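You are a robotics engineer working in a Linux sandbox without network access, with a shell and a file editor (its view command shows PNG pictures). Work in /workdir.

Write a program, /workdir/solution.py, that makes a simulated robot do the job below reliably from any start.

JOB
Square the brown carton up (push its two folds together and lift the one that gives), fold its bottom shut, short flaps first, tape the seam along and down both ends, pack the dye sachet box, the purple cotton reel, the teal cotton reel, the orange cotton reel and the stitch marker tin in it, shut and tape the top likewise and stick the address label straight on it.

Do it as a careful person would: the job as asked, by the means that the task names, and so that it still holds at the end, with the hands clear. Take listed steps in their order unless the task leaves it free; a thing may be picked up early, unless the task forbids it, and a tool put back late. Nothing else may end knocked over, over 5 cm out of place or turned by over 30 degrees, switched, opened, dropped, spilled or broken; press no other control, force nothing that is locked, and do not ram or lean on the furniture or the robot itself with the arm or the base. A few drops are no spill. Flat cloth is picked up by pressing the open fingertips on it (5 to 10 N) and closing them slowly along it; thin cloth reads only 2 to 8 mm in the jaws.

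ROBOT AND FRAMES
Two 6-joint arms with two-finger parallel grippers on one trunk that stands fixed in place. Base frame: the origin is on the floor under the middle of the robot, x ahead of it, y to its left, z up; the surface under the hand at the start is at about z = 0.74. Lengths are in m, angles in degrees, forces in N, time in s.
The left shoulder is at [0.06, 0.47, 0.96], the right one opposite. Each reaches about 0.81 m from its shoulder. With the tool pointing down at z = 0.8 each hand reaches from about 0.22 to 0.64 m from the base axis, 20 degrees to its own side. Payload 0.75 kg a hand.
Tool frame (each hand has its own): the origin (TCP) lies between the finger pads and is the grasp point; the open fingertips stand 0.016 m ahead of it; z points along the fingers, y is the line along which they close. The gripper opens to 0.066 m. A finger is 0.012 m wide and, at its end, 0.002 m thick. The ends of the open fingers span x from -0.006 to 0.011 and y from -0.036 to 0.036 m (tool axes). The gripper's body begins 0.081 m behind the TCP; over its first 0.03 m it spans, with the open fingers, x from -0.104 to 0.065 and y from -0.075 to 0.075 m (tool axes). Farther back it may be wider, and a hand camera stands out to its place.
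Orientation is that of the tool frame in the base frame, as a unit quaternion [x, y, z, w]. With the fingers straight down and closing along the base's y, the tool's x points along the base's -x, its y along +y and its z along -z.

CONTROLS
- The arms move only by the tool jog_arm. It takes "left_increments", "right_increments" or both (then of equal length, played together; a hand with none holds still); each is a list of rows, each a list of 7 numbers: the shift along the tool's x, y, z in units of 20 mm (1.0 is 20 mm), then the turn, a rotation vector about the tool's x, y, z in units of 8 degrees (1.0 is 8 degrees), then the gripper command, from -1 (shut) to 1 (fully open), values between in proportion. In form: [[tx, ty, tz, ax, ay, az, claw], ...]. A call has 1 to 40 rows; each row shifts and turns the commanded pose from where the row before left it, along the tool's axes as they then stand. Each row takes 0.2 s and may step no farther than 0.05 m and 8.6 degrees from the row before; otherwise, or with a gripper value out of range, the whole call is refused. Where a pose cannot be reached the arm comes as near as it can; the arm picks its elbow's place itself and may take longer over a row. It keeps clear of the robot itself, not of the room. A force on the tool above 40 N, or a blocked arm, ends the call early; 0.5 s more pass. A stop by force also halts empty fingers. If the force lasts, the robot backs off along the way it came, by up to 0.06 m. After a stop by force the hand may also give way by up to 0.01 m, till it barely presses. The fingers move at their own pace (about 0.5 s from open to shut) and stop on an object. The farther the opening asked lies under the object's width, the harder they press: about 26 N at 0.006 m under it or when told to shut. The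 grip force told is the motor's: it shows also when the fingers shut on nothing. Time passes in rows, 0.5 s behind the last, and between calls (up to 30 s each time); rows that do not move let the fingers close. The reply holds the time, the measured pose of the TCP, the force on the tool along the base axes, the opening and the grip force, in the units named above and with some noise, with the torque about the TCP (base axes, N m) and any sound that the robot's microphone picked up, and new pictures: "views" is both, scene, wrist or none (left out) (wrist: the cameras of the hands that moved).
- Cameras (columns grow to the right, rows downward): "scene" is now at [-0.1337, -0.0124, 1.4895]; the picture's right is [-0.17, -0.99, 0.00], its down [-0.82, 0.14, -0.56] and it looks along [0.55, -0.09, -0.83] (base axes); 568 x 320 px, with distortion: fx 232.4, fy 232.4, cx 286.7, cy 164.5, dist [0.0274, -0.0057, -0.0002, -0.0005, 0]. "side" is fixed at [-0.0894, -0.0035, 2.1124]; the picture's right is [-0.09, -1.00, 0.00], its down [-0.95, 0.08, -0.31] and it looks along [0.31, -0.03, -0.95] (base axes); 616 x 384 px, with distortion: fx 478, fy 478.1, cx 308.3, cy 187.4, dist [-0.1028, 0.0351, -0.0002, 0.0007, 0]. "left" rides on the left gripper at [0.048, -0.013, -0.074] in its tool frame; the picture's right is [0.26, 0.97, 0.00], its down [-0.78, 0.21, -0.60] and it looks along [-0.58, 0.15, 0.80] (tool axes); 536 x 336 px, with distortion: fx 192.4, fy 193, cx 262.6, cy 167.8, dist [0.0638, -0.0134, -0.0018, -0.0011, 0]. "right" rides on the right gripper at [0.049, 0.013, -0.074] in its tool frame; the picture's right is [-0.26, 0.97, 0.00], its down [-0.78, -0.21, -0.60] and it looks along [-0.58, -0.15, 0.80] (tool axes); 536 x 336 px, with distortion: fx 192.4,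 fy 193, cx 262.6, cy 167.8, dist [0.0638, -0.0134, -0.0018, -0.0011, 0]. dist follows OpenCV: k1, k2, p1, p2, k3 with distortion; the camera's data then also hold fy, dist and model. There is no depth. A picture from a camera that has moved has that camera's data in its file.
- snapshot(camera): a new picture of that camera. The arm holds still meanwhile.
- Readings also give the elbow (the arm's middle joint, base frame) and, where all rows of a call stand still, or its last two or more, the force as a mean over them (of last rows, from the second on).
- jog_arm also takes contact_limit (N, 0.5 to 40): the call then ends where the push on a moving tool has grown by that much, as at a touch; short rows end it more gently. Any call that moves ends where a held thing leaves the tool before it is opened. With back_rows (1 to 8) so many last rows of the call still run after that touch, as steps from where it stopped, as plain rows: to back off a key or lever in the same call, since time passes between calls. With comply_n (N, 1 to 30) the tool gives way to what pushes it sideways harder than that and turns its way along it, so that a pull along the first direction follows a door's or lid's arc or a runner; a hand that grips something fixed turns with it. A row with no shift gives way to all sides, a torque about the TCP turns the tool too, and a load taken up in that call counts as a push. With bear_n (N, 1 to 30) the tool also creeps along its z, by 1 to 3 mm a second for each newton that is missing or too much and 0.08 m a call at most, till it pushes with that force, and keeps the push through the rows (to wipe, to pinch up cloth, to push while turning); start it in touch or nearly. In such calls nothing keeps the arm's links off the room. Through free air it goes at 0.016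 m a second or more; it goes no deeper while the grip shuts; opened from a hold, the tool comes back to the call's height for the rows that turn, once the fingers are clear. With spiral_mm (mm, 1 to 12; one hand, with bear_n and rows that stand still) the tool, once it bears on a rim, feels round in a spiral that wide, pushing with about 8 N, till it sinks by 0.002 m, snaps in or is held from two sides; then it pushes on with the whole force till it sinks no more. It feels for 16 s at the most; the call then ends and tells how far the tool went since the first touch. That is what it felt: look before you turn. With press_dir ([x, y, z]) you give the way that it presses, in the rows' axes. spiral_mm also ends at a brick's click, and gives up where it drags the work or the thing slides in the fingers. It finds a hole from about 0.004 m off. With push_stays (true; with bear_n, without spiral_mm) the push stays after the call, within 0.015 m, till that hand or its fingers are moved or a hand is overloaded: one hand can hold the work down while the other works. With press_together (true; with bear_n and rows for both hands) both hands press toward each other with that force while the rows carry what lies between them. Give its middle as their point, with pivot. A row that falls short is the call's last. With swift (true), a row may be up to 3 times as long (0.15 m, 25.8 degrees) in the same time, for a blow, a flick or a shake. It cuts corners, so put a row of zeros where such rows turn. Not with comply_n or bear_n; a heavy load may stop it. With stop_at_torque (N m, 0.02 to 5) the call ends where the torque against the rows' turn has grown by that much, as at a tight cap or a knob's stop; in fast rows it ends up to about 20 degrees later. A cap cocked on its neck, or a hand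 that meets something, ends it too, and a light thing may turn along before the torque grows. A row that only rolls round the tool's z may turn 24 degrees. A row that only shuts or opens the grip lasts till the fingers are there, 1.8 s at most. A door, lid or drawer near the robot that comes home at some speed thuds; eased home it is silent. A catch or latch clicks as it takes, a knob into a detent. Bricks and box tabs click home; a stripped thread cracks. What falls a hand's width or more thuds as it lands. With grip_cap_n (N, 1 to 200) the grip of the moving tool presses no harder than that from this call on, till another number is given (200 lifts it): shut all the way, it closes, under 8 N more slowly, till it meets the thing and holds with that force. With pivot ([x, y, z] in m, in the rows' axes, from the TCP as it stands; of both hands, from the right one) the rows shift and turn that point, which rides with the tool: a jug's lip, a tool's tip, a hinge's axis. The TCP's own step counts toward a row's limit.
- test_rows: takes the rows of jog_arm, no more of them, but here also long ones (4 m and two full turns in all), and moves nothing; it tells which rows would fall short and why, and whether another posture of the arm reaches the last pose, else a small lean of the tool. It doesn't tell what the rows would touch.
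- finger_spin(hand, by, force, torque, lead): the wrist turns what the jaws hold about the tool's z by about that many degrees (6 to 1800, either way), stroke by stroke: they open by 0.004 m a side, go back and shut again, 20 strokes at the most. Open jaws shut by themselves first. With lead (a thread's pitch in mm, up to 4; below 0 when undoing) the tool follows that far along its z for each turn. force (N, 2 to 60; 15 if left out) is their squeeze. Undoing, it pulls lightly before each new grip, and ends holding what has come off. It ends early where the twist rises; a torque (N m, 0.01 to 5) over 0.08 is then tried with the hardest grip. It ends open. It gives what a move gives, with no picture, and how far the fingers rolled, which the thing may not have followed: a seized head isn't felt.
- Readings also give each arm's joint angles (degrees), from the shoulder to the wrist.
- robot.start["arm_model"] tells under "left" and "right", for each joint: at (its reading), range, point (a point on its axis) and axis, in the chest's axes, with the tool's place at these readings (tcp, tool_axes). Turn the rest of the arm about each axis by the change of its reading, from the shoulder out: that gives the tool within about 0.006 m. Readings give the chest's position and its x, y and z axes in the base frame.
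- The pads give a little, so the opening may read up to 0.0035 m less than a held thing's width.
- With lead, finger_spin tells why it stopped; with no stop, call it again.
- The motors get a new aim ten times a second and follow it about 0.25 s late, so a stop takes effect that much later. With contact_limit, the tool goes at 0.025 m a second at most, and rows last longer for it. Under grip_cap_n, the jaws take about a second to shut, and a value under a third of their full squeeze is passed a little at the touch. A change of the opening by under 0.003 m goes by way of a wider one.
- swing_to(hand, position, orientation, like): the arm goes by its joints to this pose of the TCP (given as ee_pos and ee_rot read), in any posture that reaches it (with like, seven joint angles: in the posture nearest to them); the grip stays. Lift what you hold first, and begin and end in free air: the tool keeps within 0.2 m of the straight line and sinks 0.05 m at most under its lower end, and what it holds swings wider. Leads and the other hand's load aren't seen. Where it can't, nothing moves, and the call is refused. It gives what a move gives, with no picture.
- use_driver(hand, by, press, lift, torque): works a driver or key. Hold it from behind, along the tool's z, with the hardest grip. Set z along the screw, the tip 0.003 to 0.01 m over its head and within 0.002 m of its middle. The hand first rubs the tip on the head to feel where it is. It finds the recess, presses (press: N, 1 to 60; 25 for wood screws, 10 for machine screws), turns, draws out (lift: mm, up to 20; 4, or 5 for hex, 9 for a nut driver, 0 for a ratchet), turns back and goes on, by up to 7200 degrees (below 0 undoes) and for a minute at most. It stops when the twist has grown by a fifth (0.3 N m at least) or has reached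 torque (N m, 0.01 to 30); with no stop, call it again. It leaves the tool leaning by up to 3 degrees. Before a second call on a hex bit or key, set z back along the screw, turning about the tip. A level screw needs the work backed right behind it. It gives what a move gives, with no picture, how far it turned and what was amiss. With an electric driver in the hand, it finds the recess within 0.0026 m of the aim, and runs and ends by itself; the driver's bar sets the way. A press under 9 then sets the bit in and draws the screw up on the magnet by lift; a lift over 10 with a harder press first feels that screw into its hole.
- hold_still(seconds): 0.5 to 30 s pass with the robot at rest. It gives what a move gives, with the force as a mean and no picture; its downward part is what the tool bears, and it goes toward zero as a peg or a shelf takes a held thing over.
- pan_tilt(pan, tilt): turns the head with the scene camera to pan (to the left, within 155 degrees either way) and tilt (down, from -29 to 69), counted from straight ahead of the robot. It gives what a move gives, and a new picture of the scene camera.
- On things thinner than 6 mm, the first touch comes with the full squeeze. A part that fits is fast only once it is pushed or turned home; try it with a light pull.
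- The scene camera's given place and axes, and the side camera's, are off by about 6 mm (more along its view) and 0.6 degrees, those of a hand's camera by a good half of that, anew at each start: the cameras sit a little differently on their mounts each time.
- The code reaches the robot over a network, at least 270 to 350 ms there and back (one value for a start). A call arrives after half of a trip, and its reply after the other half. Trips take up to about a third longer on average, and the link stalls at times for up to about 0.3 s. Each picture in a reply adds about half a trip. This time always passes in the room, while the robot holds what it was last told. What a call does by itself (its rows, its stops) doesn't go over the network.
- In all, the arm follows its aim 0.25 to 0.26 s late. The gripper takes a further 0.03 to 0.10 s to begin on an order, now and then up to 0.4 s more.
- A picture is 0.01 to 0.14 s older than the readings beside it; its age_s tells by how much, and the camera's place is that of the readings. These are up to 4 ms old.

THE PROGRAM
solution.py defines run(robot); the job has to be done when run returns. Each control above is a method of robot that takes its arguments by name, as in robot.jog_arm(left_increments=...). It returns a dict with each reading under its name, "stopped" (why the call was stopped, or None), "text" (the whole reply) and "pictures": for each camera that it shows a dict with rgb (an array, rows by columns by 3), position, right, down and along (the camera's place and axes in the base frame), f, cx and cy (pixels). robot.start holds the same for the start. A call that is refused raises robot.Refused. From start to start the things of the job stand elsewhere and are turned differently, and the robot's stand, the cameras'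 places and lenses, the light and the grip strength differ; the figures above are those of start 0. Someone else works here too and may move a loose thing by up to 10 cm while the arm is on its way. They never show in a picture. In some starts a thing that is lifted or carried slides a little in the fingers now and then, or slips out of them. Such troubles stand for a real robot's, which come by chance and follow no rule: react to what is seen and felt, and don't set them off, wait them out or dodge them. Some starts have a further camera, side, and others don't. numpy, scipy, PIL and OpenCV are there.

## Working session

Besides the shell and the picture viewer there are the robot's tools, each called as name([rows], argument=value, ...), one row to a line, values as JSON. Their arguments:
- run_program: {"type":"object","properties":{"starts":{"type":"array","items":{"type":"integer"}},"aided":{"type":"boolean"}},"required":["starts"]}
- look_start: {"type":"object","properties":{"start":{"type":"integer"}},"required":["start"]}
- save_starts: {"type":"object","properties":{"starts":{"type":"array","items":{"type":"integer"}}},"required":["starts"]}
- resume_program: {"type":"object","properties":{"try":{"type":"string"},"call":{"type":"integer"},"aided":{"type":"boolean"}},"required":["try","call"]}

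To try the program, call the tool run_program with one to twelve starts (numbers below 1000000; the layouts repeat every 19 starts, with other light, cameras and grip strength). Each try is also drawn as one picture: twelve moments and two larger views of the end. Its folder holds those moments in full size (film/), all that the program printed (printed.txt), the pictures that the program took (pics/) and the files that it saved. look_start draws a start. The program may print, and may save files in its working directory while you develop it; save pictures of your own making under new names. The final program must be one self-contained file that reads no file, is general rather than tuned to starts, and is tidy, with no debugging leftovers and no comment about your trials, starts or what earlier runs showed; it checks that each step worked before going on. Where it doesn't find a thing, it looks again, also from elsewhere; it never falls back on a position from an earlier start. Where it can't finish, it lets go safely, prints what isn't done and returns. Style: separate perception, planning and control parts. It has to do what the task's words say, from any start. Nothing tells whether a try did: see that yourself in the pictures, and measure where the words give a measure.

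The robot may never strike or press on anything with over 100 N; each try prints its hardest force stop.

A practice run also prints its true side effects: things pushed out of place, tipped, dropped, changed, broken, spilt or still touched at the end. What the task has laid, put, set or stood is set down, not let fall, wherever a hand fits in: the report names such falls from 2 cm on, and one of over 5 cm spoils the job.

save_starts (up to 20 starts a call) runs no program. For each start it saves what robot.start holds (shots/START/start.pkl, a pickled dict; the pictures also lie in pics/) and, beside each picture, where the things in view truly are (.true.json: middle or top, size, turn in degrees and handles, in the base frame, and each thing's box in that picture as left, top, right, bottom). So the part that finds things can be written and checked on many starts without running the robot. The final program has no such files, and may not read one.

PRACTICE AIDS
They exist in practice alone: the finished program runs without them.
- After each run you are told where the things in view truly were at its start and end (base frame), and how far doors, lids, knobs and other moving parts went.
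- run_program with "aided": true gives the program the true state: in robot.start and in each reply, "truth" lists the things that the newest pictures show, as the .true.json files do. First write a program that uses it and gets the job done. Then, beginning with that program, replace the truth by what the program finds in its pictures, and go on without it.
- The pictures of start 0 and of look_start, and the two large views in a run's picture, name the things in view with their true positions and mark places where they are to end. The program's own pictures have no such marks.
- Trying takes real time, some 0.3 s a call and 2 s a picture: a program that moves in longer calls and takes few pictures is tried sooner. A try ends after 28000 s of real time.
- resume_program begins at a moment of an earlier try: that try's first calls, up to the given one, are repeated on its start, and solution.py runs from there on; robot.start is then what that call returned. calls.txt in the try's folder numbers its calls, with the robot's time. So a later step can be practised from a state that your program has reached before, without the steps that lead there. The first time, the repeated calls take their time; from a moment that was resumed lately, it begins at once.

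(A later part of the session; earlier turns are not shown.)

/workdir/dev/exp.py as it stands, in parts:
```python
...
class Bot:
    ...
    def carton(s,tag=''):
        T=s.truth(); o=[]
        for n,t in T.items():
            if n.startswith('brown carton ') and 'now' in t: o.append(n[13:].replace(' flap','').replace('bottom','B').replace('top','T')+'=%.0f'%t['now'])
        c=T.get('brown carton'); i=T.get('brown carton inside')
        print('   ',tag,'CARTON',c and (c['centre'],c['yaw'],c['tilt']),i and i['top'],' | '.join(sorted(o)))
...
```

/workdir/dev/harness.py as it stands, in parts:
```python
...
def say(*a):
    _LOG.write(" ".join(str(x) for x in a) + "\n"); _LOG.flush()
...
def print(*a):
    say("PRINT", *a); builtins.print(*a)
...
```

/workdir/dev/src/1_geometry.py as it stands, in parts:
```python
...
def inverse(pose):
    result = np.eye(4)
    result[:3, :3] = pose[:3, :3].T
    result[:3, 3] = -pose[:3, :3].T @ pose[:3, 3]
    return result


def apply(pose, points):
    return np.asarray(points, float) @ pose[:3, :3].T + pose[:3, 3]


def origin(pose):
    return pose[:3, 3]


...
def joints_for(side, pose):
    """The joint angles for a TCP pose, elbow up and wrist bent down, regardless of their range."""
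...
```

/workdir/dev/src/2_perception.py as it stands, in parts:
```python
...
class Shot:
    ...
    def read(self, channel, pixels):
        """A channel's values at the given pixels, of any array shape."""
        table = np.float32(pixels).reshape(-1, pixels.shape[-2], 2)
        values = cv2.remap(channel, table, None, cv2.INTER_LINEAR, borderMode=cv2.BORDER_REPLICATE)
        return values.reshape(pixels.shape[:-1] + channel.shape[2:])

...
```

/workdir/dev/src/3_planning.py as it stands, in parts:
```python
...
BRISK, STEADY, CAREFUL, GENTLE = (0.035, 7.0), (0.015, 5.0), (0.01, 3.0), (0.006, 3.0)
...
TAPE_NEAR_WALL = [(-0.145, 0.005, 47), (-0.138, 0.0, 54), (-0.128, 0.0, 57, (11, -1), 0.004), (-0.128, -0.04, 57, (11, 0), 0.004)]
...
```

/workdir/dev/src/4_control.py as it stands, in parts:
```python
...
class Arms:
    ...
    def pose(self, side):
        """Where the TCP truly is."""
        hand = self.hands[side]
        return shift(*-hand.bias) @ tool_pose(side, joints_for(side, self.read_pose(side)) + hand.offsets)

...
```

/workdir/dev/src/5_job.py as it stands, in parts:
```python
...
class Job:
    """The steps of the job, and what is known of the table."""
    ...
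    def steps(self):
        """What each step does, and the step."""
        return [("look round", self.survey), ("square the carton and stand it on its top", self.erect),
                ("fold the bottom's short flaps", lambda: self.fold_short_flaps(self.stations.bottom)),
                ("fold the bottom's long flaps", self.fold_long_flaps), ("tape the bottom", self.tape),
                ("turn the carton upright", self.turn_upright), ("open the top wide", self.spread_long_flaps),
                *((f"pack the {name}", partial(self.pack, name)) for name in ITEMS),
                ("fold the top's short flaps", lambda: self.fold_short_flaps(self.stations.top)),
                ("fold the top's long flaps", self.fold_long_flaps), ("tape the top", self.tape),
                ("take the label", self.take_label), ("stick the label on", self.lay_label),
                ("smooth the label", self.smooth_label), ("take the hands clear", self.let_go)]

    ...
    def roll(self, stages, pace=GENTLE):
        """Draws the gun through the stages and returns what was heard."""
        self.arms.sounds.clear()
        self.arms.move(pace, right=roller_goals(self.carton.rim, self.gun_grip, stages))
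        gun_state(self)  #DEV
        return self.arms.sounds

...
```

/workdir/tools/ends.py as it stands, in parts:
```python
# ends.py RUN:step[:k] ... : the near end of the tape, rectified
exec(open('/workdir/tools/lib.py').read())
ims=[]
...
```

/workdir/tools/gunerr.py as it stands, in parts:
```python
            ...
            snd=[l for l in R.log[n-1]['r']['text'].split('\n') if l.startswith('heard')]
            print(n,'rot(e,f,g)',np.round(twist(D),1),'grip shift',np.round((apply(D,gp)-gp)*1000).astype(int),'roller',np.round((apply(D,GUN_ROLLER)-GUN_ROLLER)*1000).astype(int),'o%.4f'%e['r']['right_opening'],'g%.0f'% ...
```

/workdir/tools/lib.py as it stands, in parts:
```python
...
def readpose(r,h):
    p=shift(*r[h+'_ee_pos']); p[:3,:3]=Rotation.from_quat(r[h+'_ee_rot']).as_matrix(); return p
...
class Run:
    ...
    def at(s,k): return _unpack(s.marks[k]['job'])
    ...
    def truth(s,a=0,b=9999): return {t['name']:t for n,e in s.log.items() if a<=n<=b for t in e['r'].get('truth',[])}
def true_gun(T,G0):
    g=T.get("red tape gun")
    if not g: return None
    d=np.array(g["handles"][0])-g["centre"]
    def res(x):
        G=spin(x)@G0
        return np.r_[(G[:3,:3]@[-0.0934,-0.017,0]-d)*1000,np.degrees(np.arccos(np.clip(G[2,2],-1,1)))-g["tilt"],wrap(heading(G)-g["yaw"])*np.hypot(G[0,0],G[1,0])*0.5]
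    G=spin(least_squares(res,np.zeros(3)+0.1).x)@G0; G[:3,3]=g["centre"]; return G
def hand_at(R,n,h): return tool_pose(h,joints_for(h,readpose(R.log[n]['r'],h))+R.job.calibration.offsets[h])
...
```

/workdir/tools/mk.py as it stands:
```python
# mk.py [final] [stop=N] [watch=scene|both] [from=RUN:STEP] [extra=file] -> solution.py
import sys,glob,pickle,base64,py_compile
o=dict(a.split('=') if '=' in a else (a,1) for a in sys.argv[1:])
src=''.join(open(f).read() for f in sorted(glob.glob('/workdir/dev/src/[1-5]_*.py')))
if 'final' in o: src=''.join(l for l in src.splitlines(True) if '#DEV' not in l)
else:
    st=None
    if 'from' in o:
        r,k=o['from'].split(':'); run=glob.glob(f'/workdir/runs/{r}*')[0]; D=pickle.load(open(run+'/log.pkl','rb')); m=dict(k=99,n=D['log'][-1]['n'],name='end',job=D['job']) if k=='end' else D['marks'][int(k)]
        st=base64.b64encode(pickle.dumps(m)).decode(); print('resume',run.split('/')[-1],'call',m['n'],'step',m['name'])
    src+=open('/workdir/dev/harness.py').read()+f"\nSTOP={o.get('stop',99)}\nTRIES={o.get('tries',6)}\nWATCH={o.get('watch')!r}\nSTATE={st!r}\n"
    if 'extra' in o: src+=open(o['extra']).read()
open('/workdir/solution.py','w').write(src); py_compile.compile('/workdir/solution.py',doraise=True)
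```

View /workdir/view/a.png

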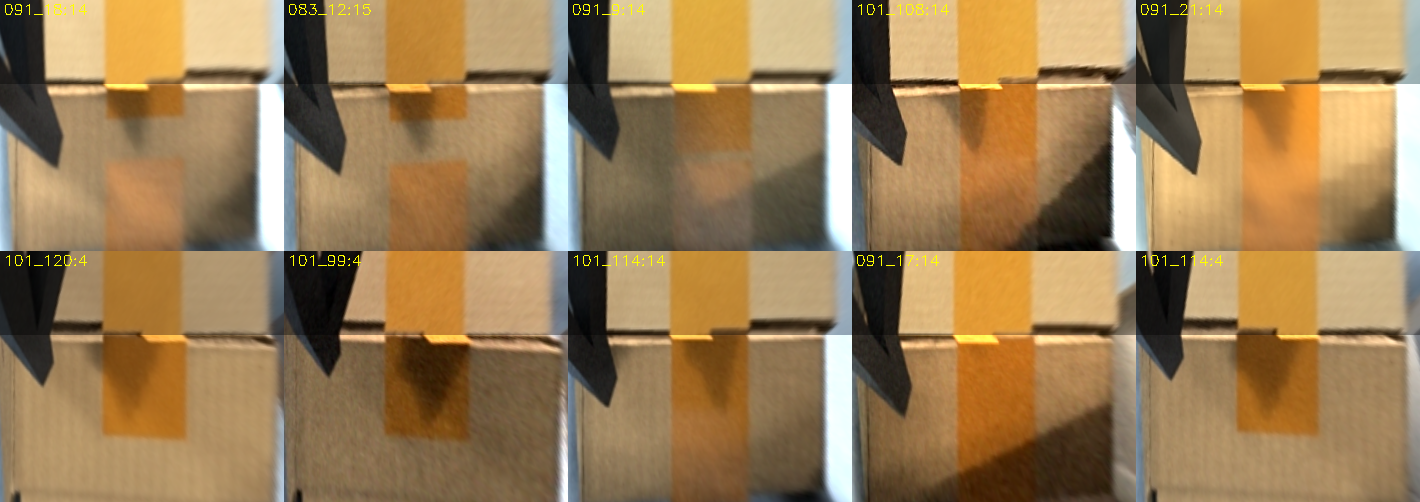

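```bash
cd /workdir && python3 - <<'EOF' 2>&1 | grep -v Warn
exec(open('/workdir/tools/lib.py').read())
import re
for d in ['083_start12','091_start18','091_start9','101_start108','101_start99','091_start21','101_start114','091_start17','101_start120','091_start16']:
    R=Run(d); ks=[k for k,m in R.marks.items() if 'tape the' in m['name']]
    for k in ks:
        lo=R.marks[k]['n']; ns=[n for n,e in R.log.items() if n>lo and 'gun_state' in str(e['where'])][:7]
        job=R.at(k); rim=job.carton.rim; out=[]
        for n in ns:
            T=R.truth(n,n); H=hand_at(R,n,'right'); g=T.get('red tape gun')
            if not g: out.append('      -       '); continue
            c=apply(inverse(rim),np.array(g['centre'])); h=apply(inverse(rim),np.array(g['handles'][0])); t=apply(inverse(rim),origin(H))
            out.append('%3.0f %3.0f %3.0f t%2.0f'%(t[1]*1000,h[1]*1000,c[1]*1000,g['tilt']))
        j=joints_for('right',readpose(R.log[ns[4]]['r'],'right'))
        print(d.replace('start','').ljust(7),'%2d'%k,' | '.join(out[i] for i in (0,2,3,4,6)),j.round().astype(int),'%.0f'%R.log[ns[0]]['r']['right_grasp_force'])
EOF
```

```text
083_12   5   8  -0  -1 t89 |  12   2   3 t89 |   9   0  -3 t89 |  16   7   1 t90 |  10   1  -6 t89 [ 98  50  43 -61  95  30] 33
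083_12  15  10   2   0 t89 |  12   2   2 t89 |  10   1  -2 t88 |  19  14  -4 t88 |  11   2  -5 t88 [ 96  58  42 -61  90  35] 33
091_18   4   5  -6  -6 t90 |  12   1   1 t90 |   9  -2  -3 t89 |  24  15   5 t92 |   9  -3  -3 t92 [ 99  49  42 -67  95  28] 33
091_18  14   6  -5  -6 t90 |  12  -2  -0 t90 |   8  -5  -6 t89 |  26  22  -4 t90 |   7  -7  -8 t90 [ 97  61  35 -67  92  30] 33
091_9    4   6  -5  -6 t90 |  13   1   2 t90 |  11  -2  -3 t89 |  23  11   4 t93 |  12  -1  -6 t91 [101  42  58 -69  89  36] 33
091_9   14   6  -6  -6 t89 |  10  -3  -3 t90 |  10  -2  -4 t89 |  22  16  -6 t89 |  10   1 -13 t86 [101  40  78 -72  79  49] 33
101_108  4   7 -12  -9 t91 |  11  -5  -6 t90 |   8  -8 -10 t89 |  21   7   1 t89 |   9  -8  -8 t90 [102  44  53 -69  95  31] 33
101_108 14   5 -12 -10 t91 |   8  -8  -9 t89 |   6 -10 -13 t89 |  20   5  -4 t88 |   8 -11 -12 t89 [ 99  57  43 -68  96  34] 33
101_99   4   7 -11  -8 t92 |  14  -3  -5 t89 |  13  -3  -5 t90 |  18   7   3 t88 |  14  -3  -6 t90 [102  40  58 -73  90  23] 26
101_99  14   8  -9  -6 t92 |  10  -5  -8 t89 |  11  -4  -6 t90 |  19   7   3 t88 |  12   2 -11 t85 [103  38  76 -74  82  38] 26
091_21   4   9   3 -11 t81 |  12   3   4 t91 |  10   3   2 t90 |  22  18  10 t91 |  10   4   1 t90 [ 99  36  71 -72  80  40] 33
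091_21  14  10   3 -12 t81 |  13   3   3 t90 |   9   2   0 t89 |  24  21   4 t89 |  11   7  -6 t87 [ 98  44  71 -74  76  47] 33
101_114  4   7  -1   1 t92 |  10   2   2 t90 |   9   1  -1 t89 |  21  14  10 t90 |   9  -1   0 t91 [100  45  53 -67  92  32] 33
101_114 14   6  -3  -1 t91 |   9  -1  -2 t90 |   9  -2  -2 t89 |  20  10   7 t89 |   9  -0  -2 t90 [101  40  76 -70  79  47] 33
091_17   4   7  -1   1 t91 |   8  -1  -2 t90 |   7  -3  -5 t89 |  19   9   3 t90 |   7  -4  -5 t90 [ 98  40  61 -64  88  34] 33
091_17  14   6  -1   2 t92 |   4  -3  -4 t89 |   6  -2  -5 t89 |  16   7   4 t88 |   7  -2  -2 t89 [100  39  77 -64  82  46] 33
101_120  4  10  -5  -1 t92 |  12   0  -0 t90 |  10   2   0 t90 |  11   4   3 t87 |   9  -1  -1 t90 [101  49  40 -69  97  21] 33
101_120 14   8  -6  -5 t91 |  11  -1  -2 t89 |   7  -2  -5 t89 |  19  11   5 t90 |   7  -4  -4 t90 [ 98  56  44 -66  93  36] 34
091_16   4   6  -8  -3 t92 |   6  -3  -4 t90 |   5  -4  -5 t90 |  17   9   6 t91 |   5  -5  -5 t91 [100  48  44 -64 100  27] 33
091_16  14   6  -6  -2 t93 |   7  -2  -3 t90 |   4  -3  -5 t90 |  17   9   7 t89 |   6  -3  -3 t90 [ 98  56  44 -63  96  33] 33
```

```bash
cd /workdir && cat > dev/x_wall.py <<'EOF'
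_roll = Job.roll
def _r(self, stages, pace=GENTLE):
    if stages is not TAPE_NEAR_WALL: return _roll(self, stages, pace)
    for st in stages[:-1] + [(-0.128, h, 57, (11, -0.5), 0.004) for h in (-0.01, -0.02, -0.03)] + stages[-1:]:
        _roll(self, [st], pace)
        g = {t["name"]: t for t in self.arms.robot.last.get("truth", [])}.get("red tape gun"); L = inverse(self.carton.rim)
        say("      TH", np.round(apply(L, origin(self.arms.pose("right"))) * 1000), np.round(apply(L, np.array(g["handles"][0])) * 1000), np.round(apply(L, np.array(g["centre"])) * 1000), g["tilt"], np.round(L[:3, :3] @ self.arms.reading["right_wrist_force"]))
Job.roll = _r
EOF
python3 tools/mk.py from=091_start18:14 extra=dev/x_wall.py stop=15 tries=1
```

```text
resume 091_start18 call 376 step tape the top
```

```bash
cd /workdir; cat dev/x_wall.py; wc -l dev/src/*.py
```

```text
_roll = Job.roll
def _r(self, stages, pace=GENTLE):
    if stages is not TAPE_NEAR_WALL: return _roll(self, stages, pace)
    for st in stages[:-1] + [(-0.128, h, 57, (11, -0.5), 0.004) for h in (-0.01, -0.02, -0.03)] + stages[-1:]:
        _roll(self, [st], pace)
        g = {t["name"]: t for t in self.arms.robot.last.get("truth", [])}.get("red tape gun"); L = inverse(self.carton.rim)
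        say("      TH", np.round(apply(L, origin(self.arms.pose("right"))) * 1000), np.round(apply(L, np.array(g["handles"][0])) * 1000), np.round(apply(L, np.array(g["centre"])) * 1000), g["tilt"], np.round(L[:3, :3] @ self.arms.reading["right_wrist_force"]))
Job.roll = _r
   379 dev/src/1_geometry.py
   540 dev/src/2_perception.py
   874 dev/src/3_planning.py
   218 dev/src/4_control.py
   635 dev/src/5_job.py
  2646 total
```

resume_program(try="091_start18", call=376, aided=true)

```text
start 18: the program ran to its end; ended at 994 s after 66 calls; force stops 0; side effects: none; picture: runs/102_start18/film.png
truly, at the start (base frame, m): brown carton middle [0.314, -0.103, 0.742], turned -99.0 degrees; dye sachet box middle [0.238, 0.268, 0.755], turned -109.0 degrees; brown carton inside top [0.27, -0.096, 0.818], turned -99.0 degrees; purple cotton reel middle [0.237, 0.088, 0.761], turned -87.0 degrees; teal cotton reel middle [0.388, 0.237, 0.761], turned 24.0 degrees; orange cotton reel middle [0.377, 0.098, 0.761], turned 18.0 degrees; stitch marker tin middle [0.265, 0.168, 0.753], turned -7.0 degrees; address label middle [0.526, 0.14, 0.815], turned -89.0 degrees; brown carton left wall middle [0.32, -0.068, 0.748], turned to 2.0 degrees (shut 90.0, open 0.0); brown carton left top flap middle [0.403, -0.082, 0.748], turned to 0.0 degrees (shut 90.0, open 0.0); brown carton front top flap middle [0.401, -0.117, 0.742], turned to 0.0 degrees (shut 90.0, open 0.0); brown carton left bottom flap middle [0.236, -0.055, 0.748], turned to 0.0 degrees (shut 90.0, open 0.0); brown carton front bottom flap middle [0.226, -0.089, 0.742], turned to 0.0 degrees (shut 90.0, open 0.0); brown carton back wall middle [0.29, -0.251, 0.751], turned to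 178.0 degrees (shut 90.0, open 0.0); brown carton back top flap middle [0.377, -0.265, 0.751], turned to 0.0 degrees (shut 90.0, open 0.0); brown carton back bottom flap middle [0.202, -0.236, 0.751], turned to 0.0 degrees (shut 90.0, open 0.0)
truly, at the end (base frame, m): brown carton middle [0.389, -0.015, 0.792], turned -42.0 degrees; dye sachet box middle [0.297, -0.08, 0.761], turned -134.0 degrees; brown carton inside top [0.338, -0.072, 0.748], turned -42.0 degrees; purple cotton reel middle [0.327, -0.125, 0.767], turned -9.0 degrees; teal cotton reel middle [0.363, -0.084, 0.767], turned 79.0 degrees; orange cotton reel middle [0.358, -0.034, 0.765], turned 159.0 degrees; stitch marker tin middle [0.362, -0.058, 0.8], turned 10.0 degrees; address label middle [0.526, 0.14, 0.815], turned -89.0 degrees; brown carton left wall middle [0.257, 0.001, 0.792], turned to 87.5 degrees (shut 90.0, open 0.0); brown carton right top flap middle [0.395, -0.125, 0.829], turned to 104.7 degrees (shut 90.0, open 0.0); brown carton right wall middle [0.423, -0.149, 0.792], turned to 87.5 degrees (shut 90.0, open 0.0); brown carton left top flap middle [0.286, -0.023, 0.83], turned to 104.3 degrees (shut 90.0, open 0.0); brown carton back top flap middle [0.316, -0.105, 0.843], turned to 90.3 degrees (shut 90.0, open 0.0); brown carton left bottom flap middle [0.287, -0.023, 0.745], turned to 89.7 degrees (shut 90.0, open 0.0); brown carton front top flap middle [0.364, -0.043, 0.843], turned to 90.7 degrees (shut 90.0, open 0.0); brown carton back wall middle [0.291, -0.133, 0.792], turned to 92.5 degrees (shut 90.0, open 0.0)
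truly, parts that move: brown carton left wall turns from 90 (shut) to 0 (open) degrees: 2 at the start, 2 to 135 on the way, 87.5 at the end; brown carton left top flap turns from 90 (shut) to 0 (open) degrees: 0 at the start, 0 to 169.3 on the way, 104.3 at the end; brown carton front top flap turns from 90 (shut) to 0 (open) degrees: 0 at the start, -75.5 to 90.7 on the way, 90.7 at the end; brown carton left bottom flap turns from 90 (shut) to 0 (open) degrees: 0 at the start, 0 to 172 on the way, 89.7 at the end; brown carton front bottom flap turns from 90 (shut) to 0 (open) degrees: 0 at the start, 0 to 90.7 on the way, 90 at the end; brown carton back wall turns from 90 (shut) to 0 (open) degrees: 178 at the start, 45 to 178 on the way, 92.5 at the end; brown carton back top flap turns from 90 (shut) to 0 (open) degrees: 0 at the start, -77 to 90.7 on the way, 90.3 at the end; brown carton back bottom flap turns from 90 (shut) to 0 (open) degrees: 0 at the start, 0 to 90.7 on the way, 90 at the end
```

```bash
cd /workdir; grep -v "lane\|confirm in" runs/102_start18/printed.txt | cut -c1-200 | head -80; grep -n "TAPE_" dev/src/*.py
```

```text
dev/src/3_planning.py:568:TAPE_BESIDE = (0.12, 0.03, 0, (0, 0), -0.16)
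dev/src/3_planning.py:569:TAPE_READY = [(0.145, -0.01, 0, (0, 0), -0.11), (0.145, -0.035, -2)]
dev/src/3_planning.py:570:TAPE_FAR_WALL = [(0.135, -0.045, -4), (0.128, -0.045, -4, (-9, 0)), (0.128, 0.0, -4, (-9, 0))]
dev/src/3_planning.py:571:TAPE_FAR_HALF = [(0.127, 0.012, -2, (-5, 0)), (0.122, 0.024, 0, (-1, 0)), (0.086, 0.024, 4), (0.084, 0.015, 6, (-1, -10)),
dev/src/3_planning.py:573:TAPE_NEAR_HALF = [(-0.115, 0.015, 20, (-1, -10)), (-0.14, 0.012, 26, (0, -3))]
dev/src/3_planning.py:574:TAPE_NEAR_WALL = [(-0.145, 0.005, 47), (-0.138, 0.0, 54), (-0.128, 0.0, 57, (11, -1), 0.004), (-0.128, -0.04, 57, (11, 0), 0.004)]
dev/src/3_planning.py:575:TAPE_CUT = [(-0.126, -0.048, 38, (12, 0), 0.004)]
dev/src/3_planning.py:576:TAPE_LEAVE = [(-0.135, -0.05, 40), (-0.15, -0.04, 40), (-0.15, 0.05, 35)]
dev/src/3_planning.py:698:    stages = [TAPE_BESIDE] + TAPE_READY + TAPE_FAR_WALL + TAPE_FAR_HALF + TAPE_NEAR_HALF + TAPE_NEAR_WALL + TAPE_CUT + TAPE_LEAVE
dev/src/5_job.py:521:        self.travel(right=roller_goal(rim, self.gun_grip, *TAPE_BESIDE).pose)
dev/src/5_job.py:527:        self.roll(TAPE_READY, STEADY)
dev/src/5_job.py:531:        self.roll(TAPE_FAR_WALL)
dev/src/5_job.py:532:        self.roll(TAPE_FAR_HALF)
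dev/src/5_job.py:536:        self.roll(TAPE_NEAR_HALF)
dev/src/5_job.py:537:        self.roll(TAPE_NEAR_WALL)
dev/src/5_job.py:538:        self.roll(TAPE_CUT)
dev/src/5_job.py:539:        self.roll(TAPE_LEAVE, STEADY)
dev/src/5_job.py:540:        self.travel(right=roller_goal(rim, self.gun_grip, *TAPE_BESIDE).pose)
```

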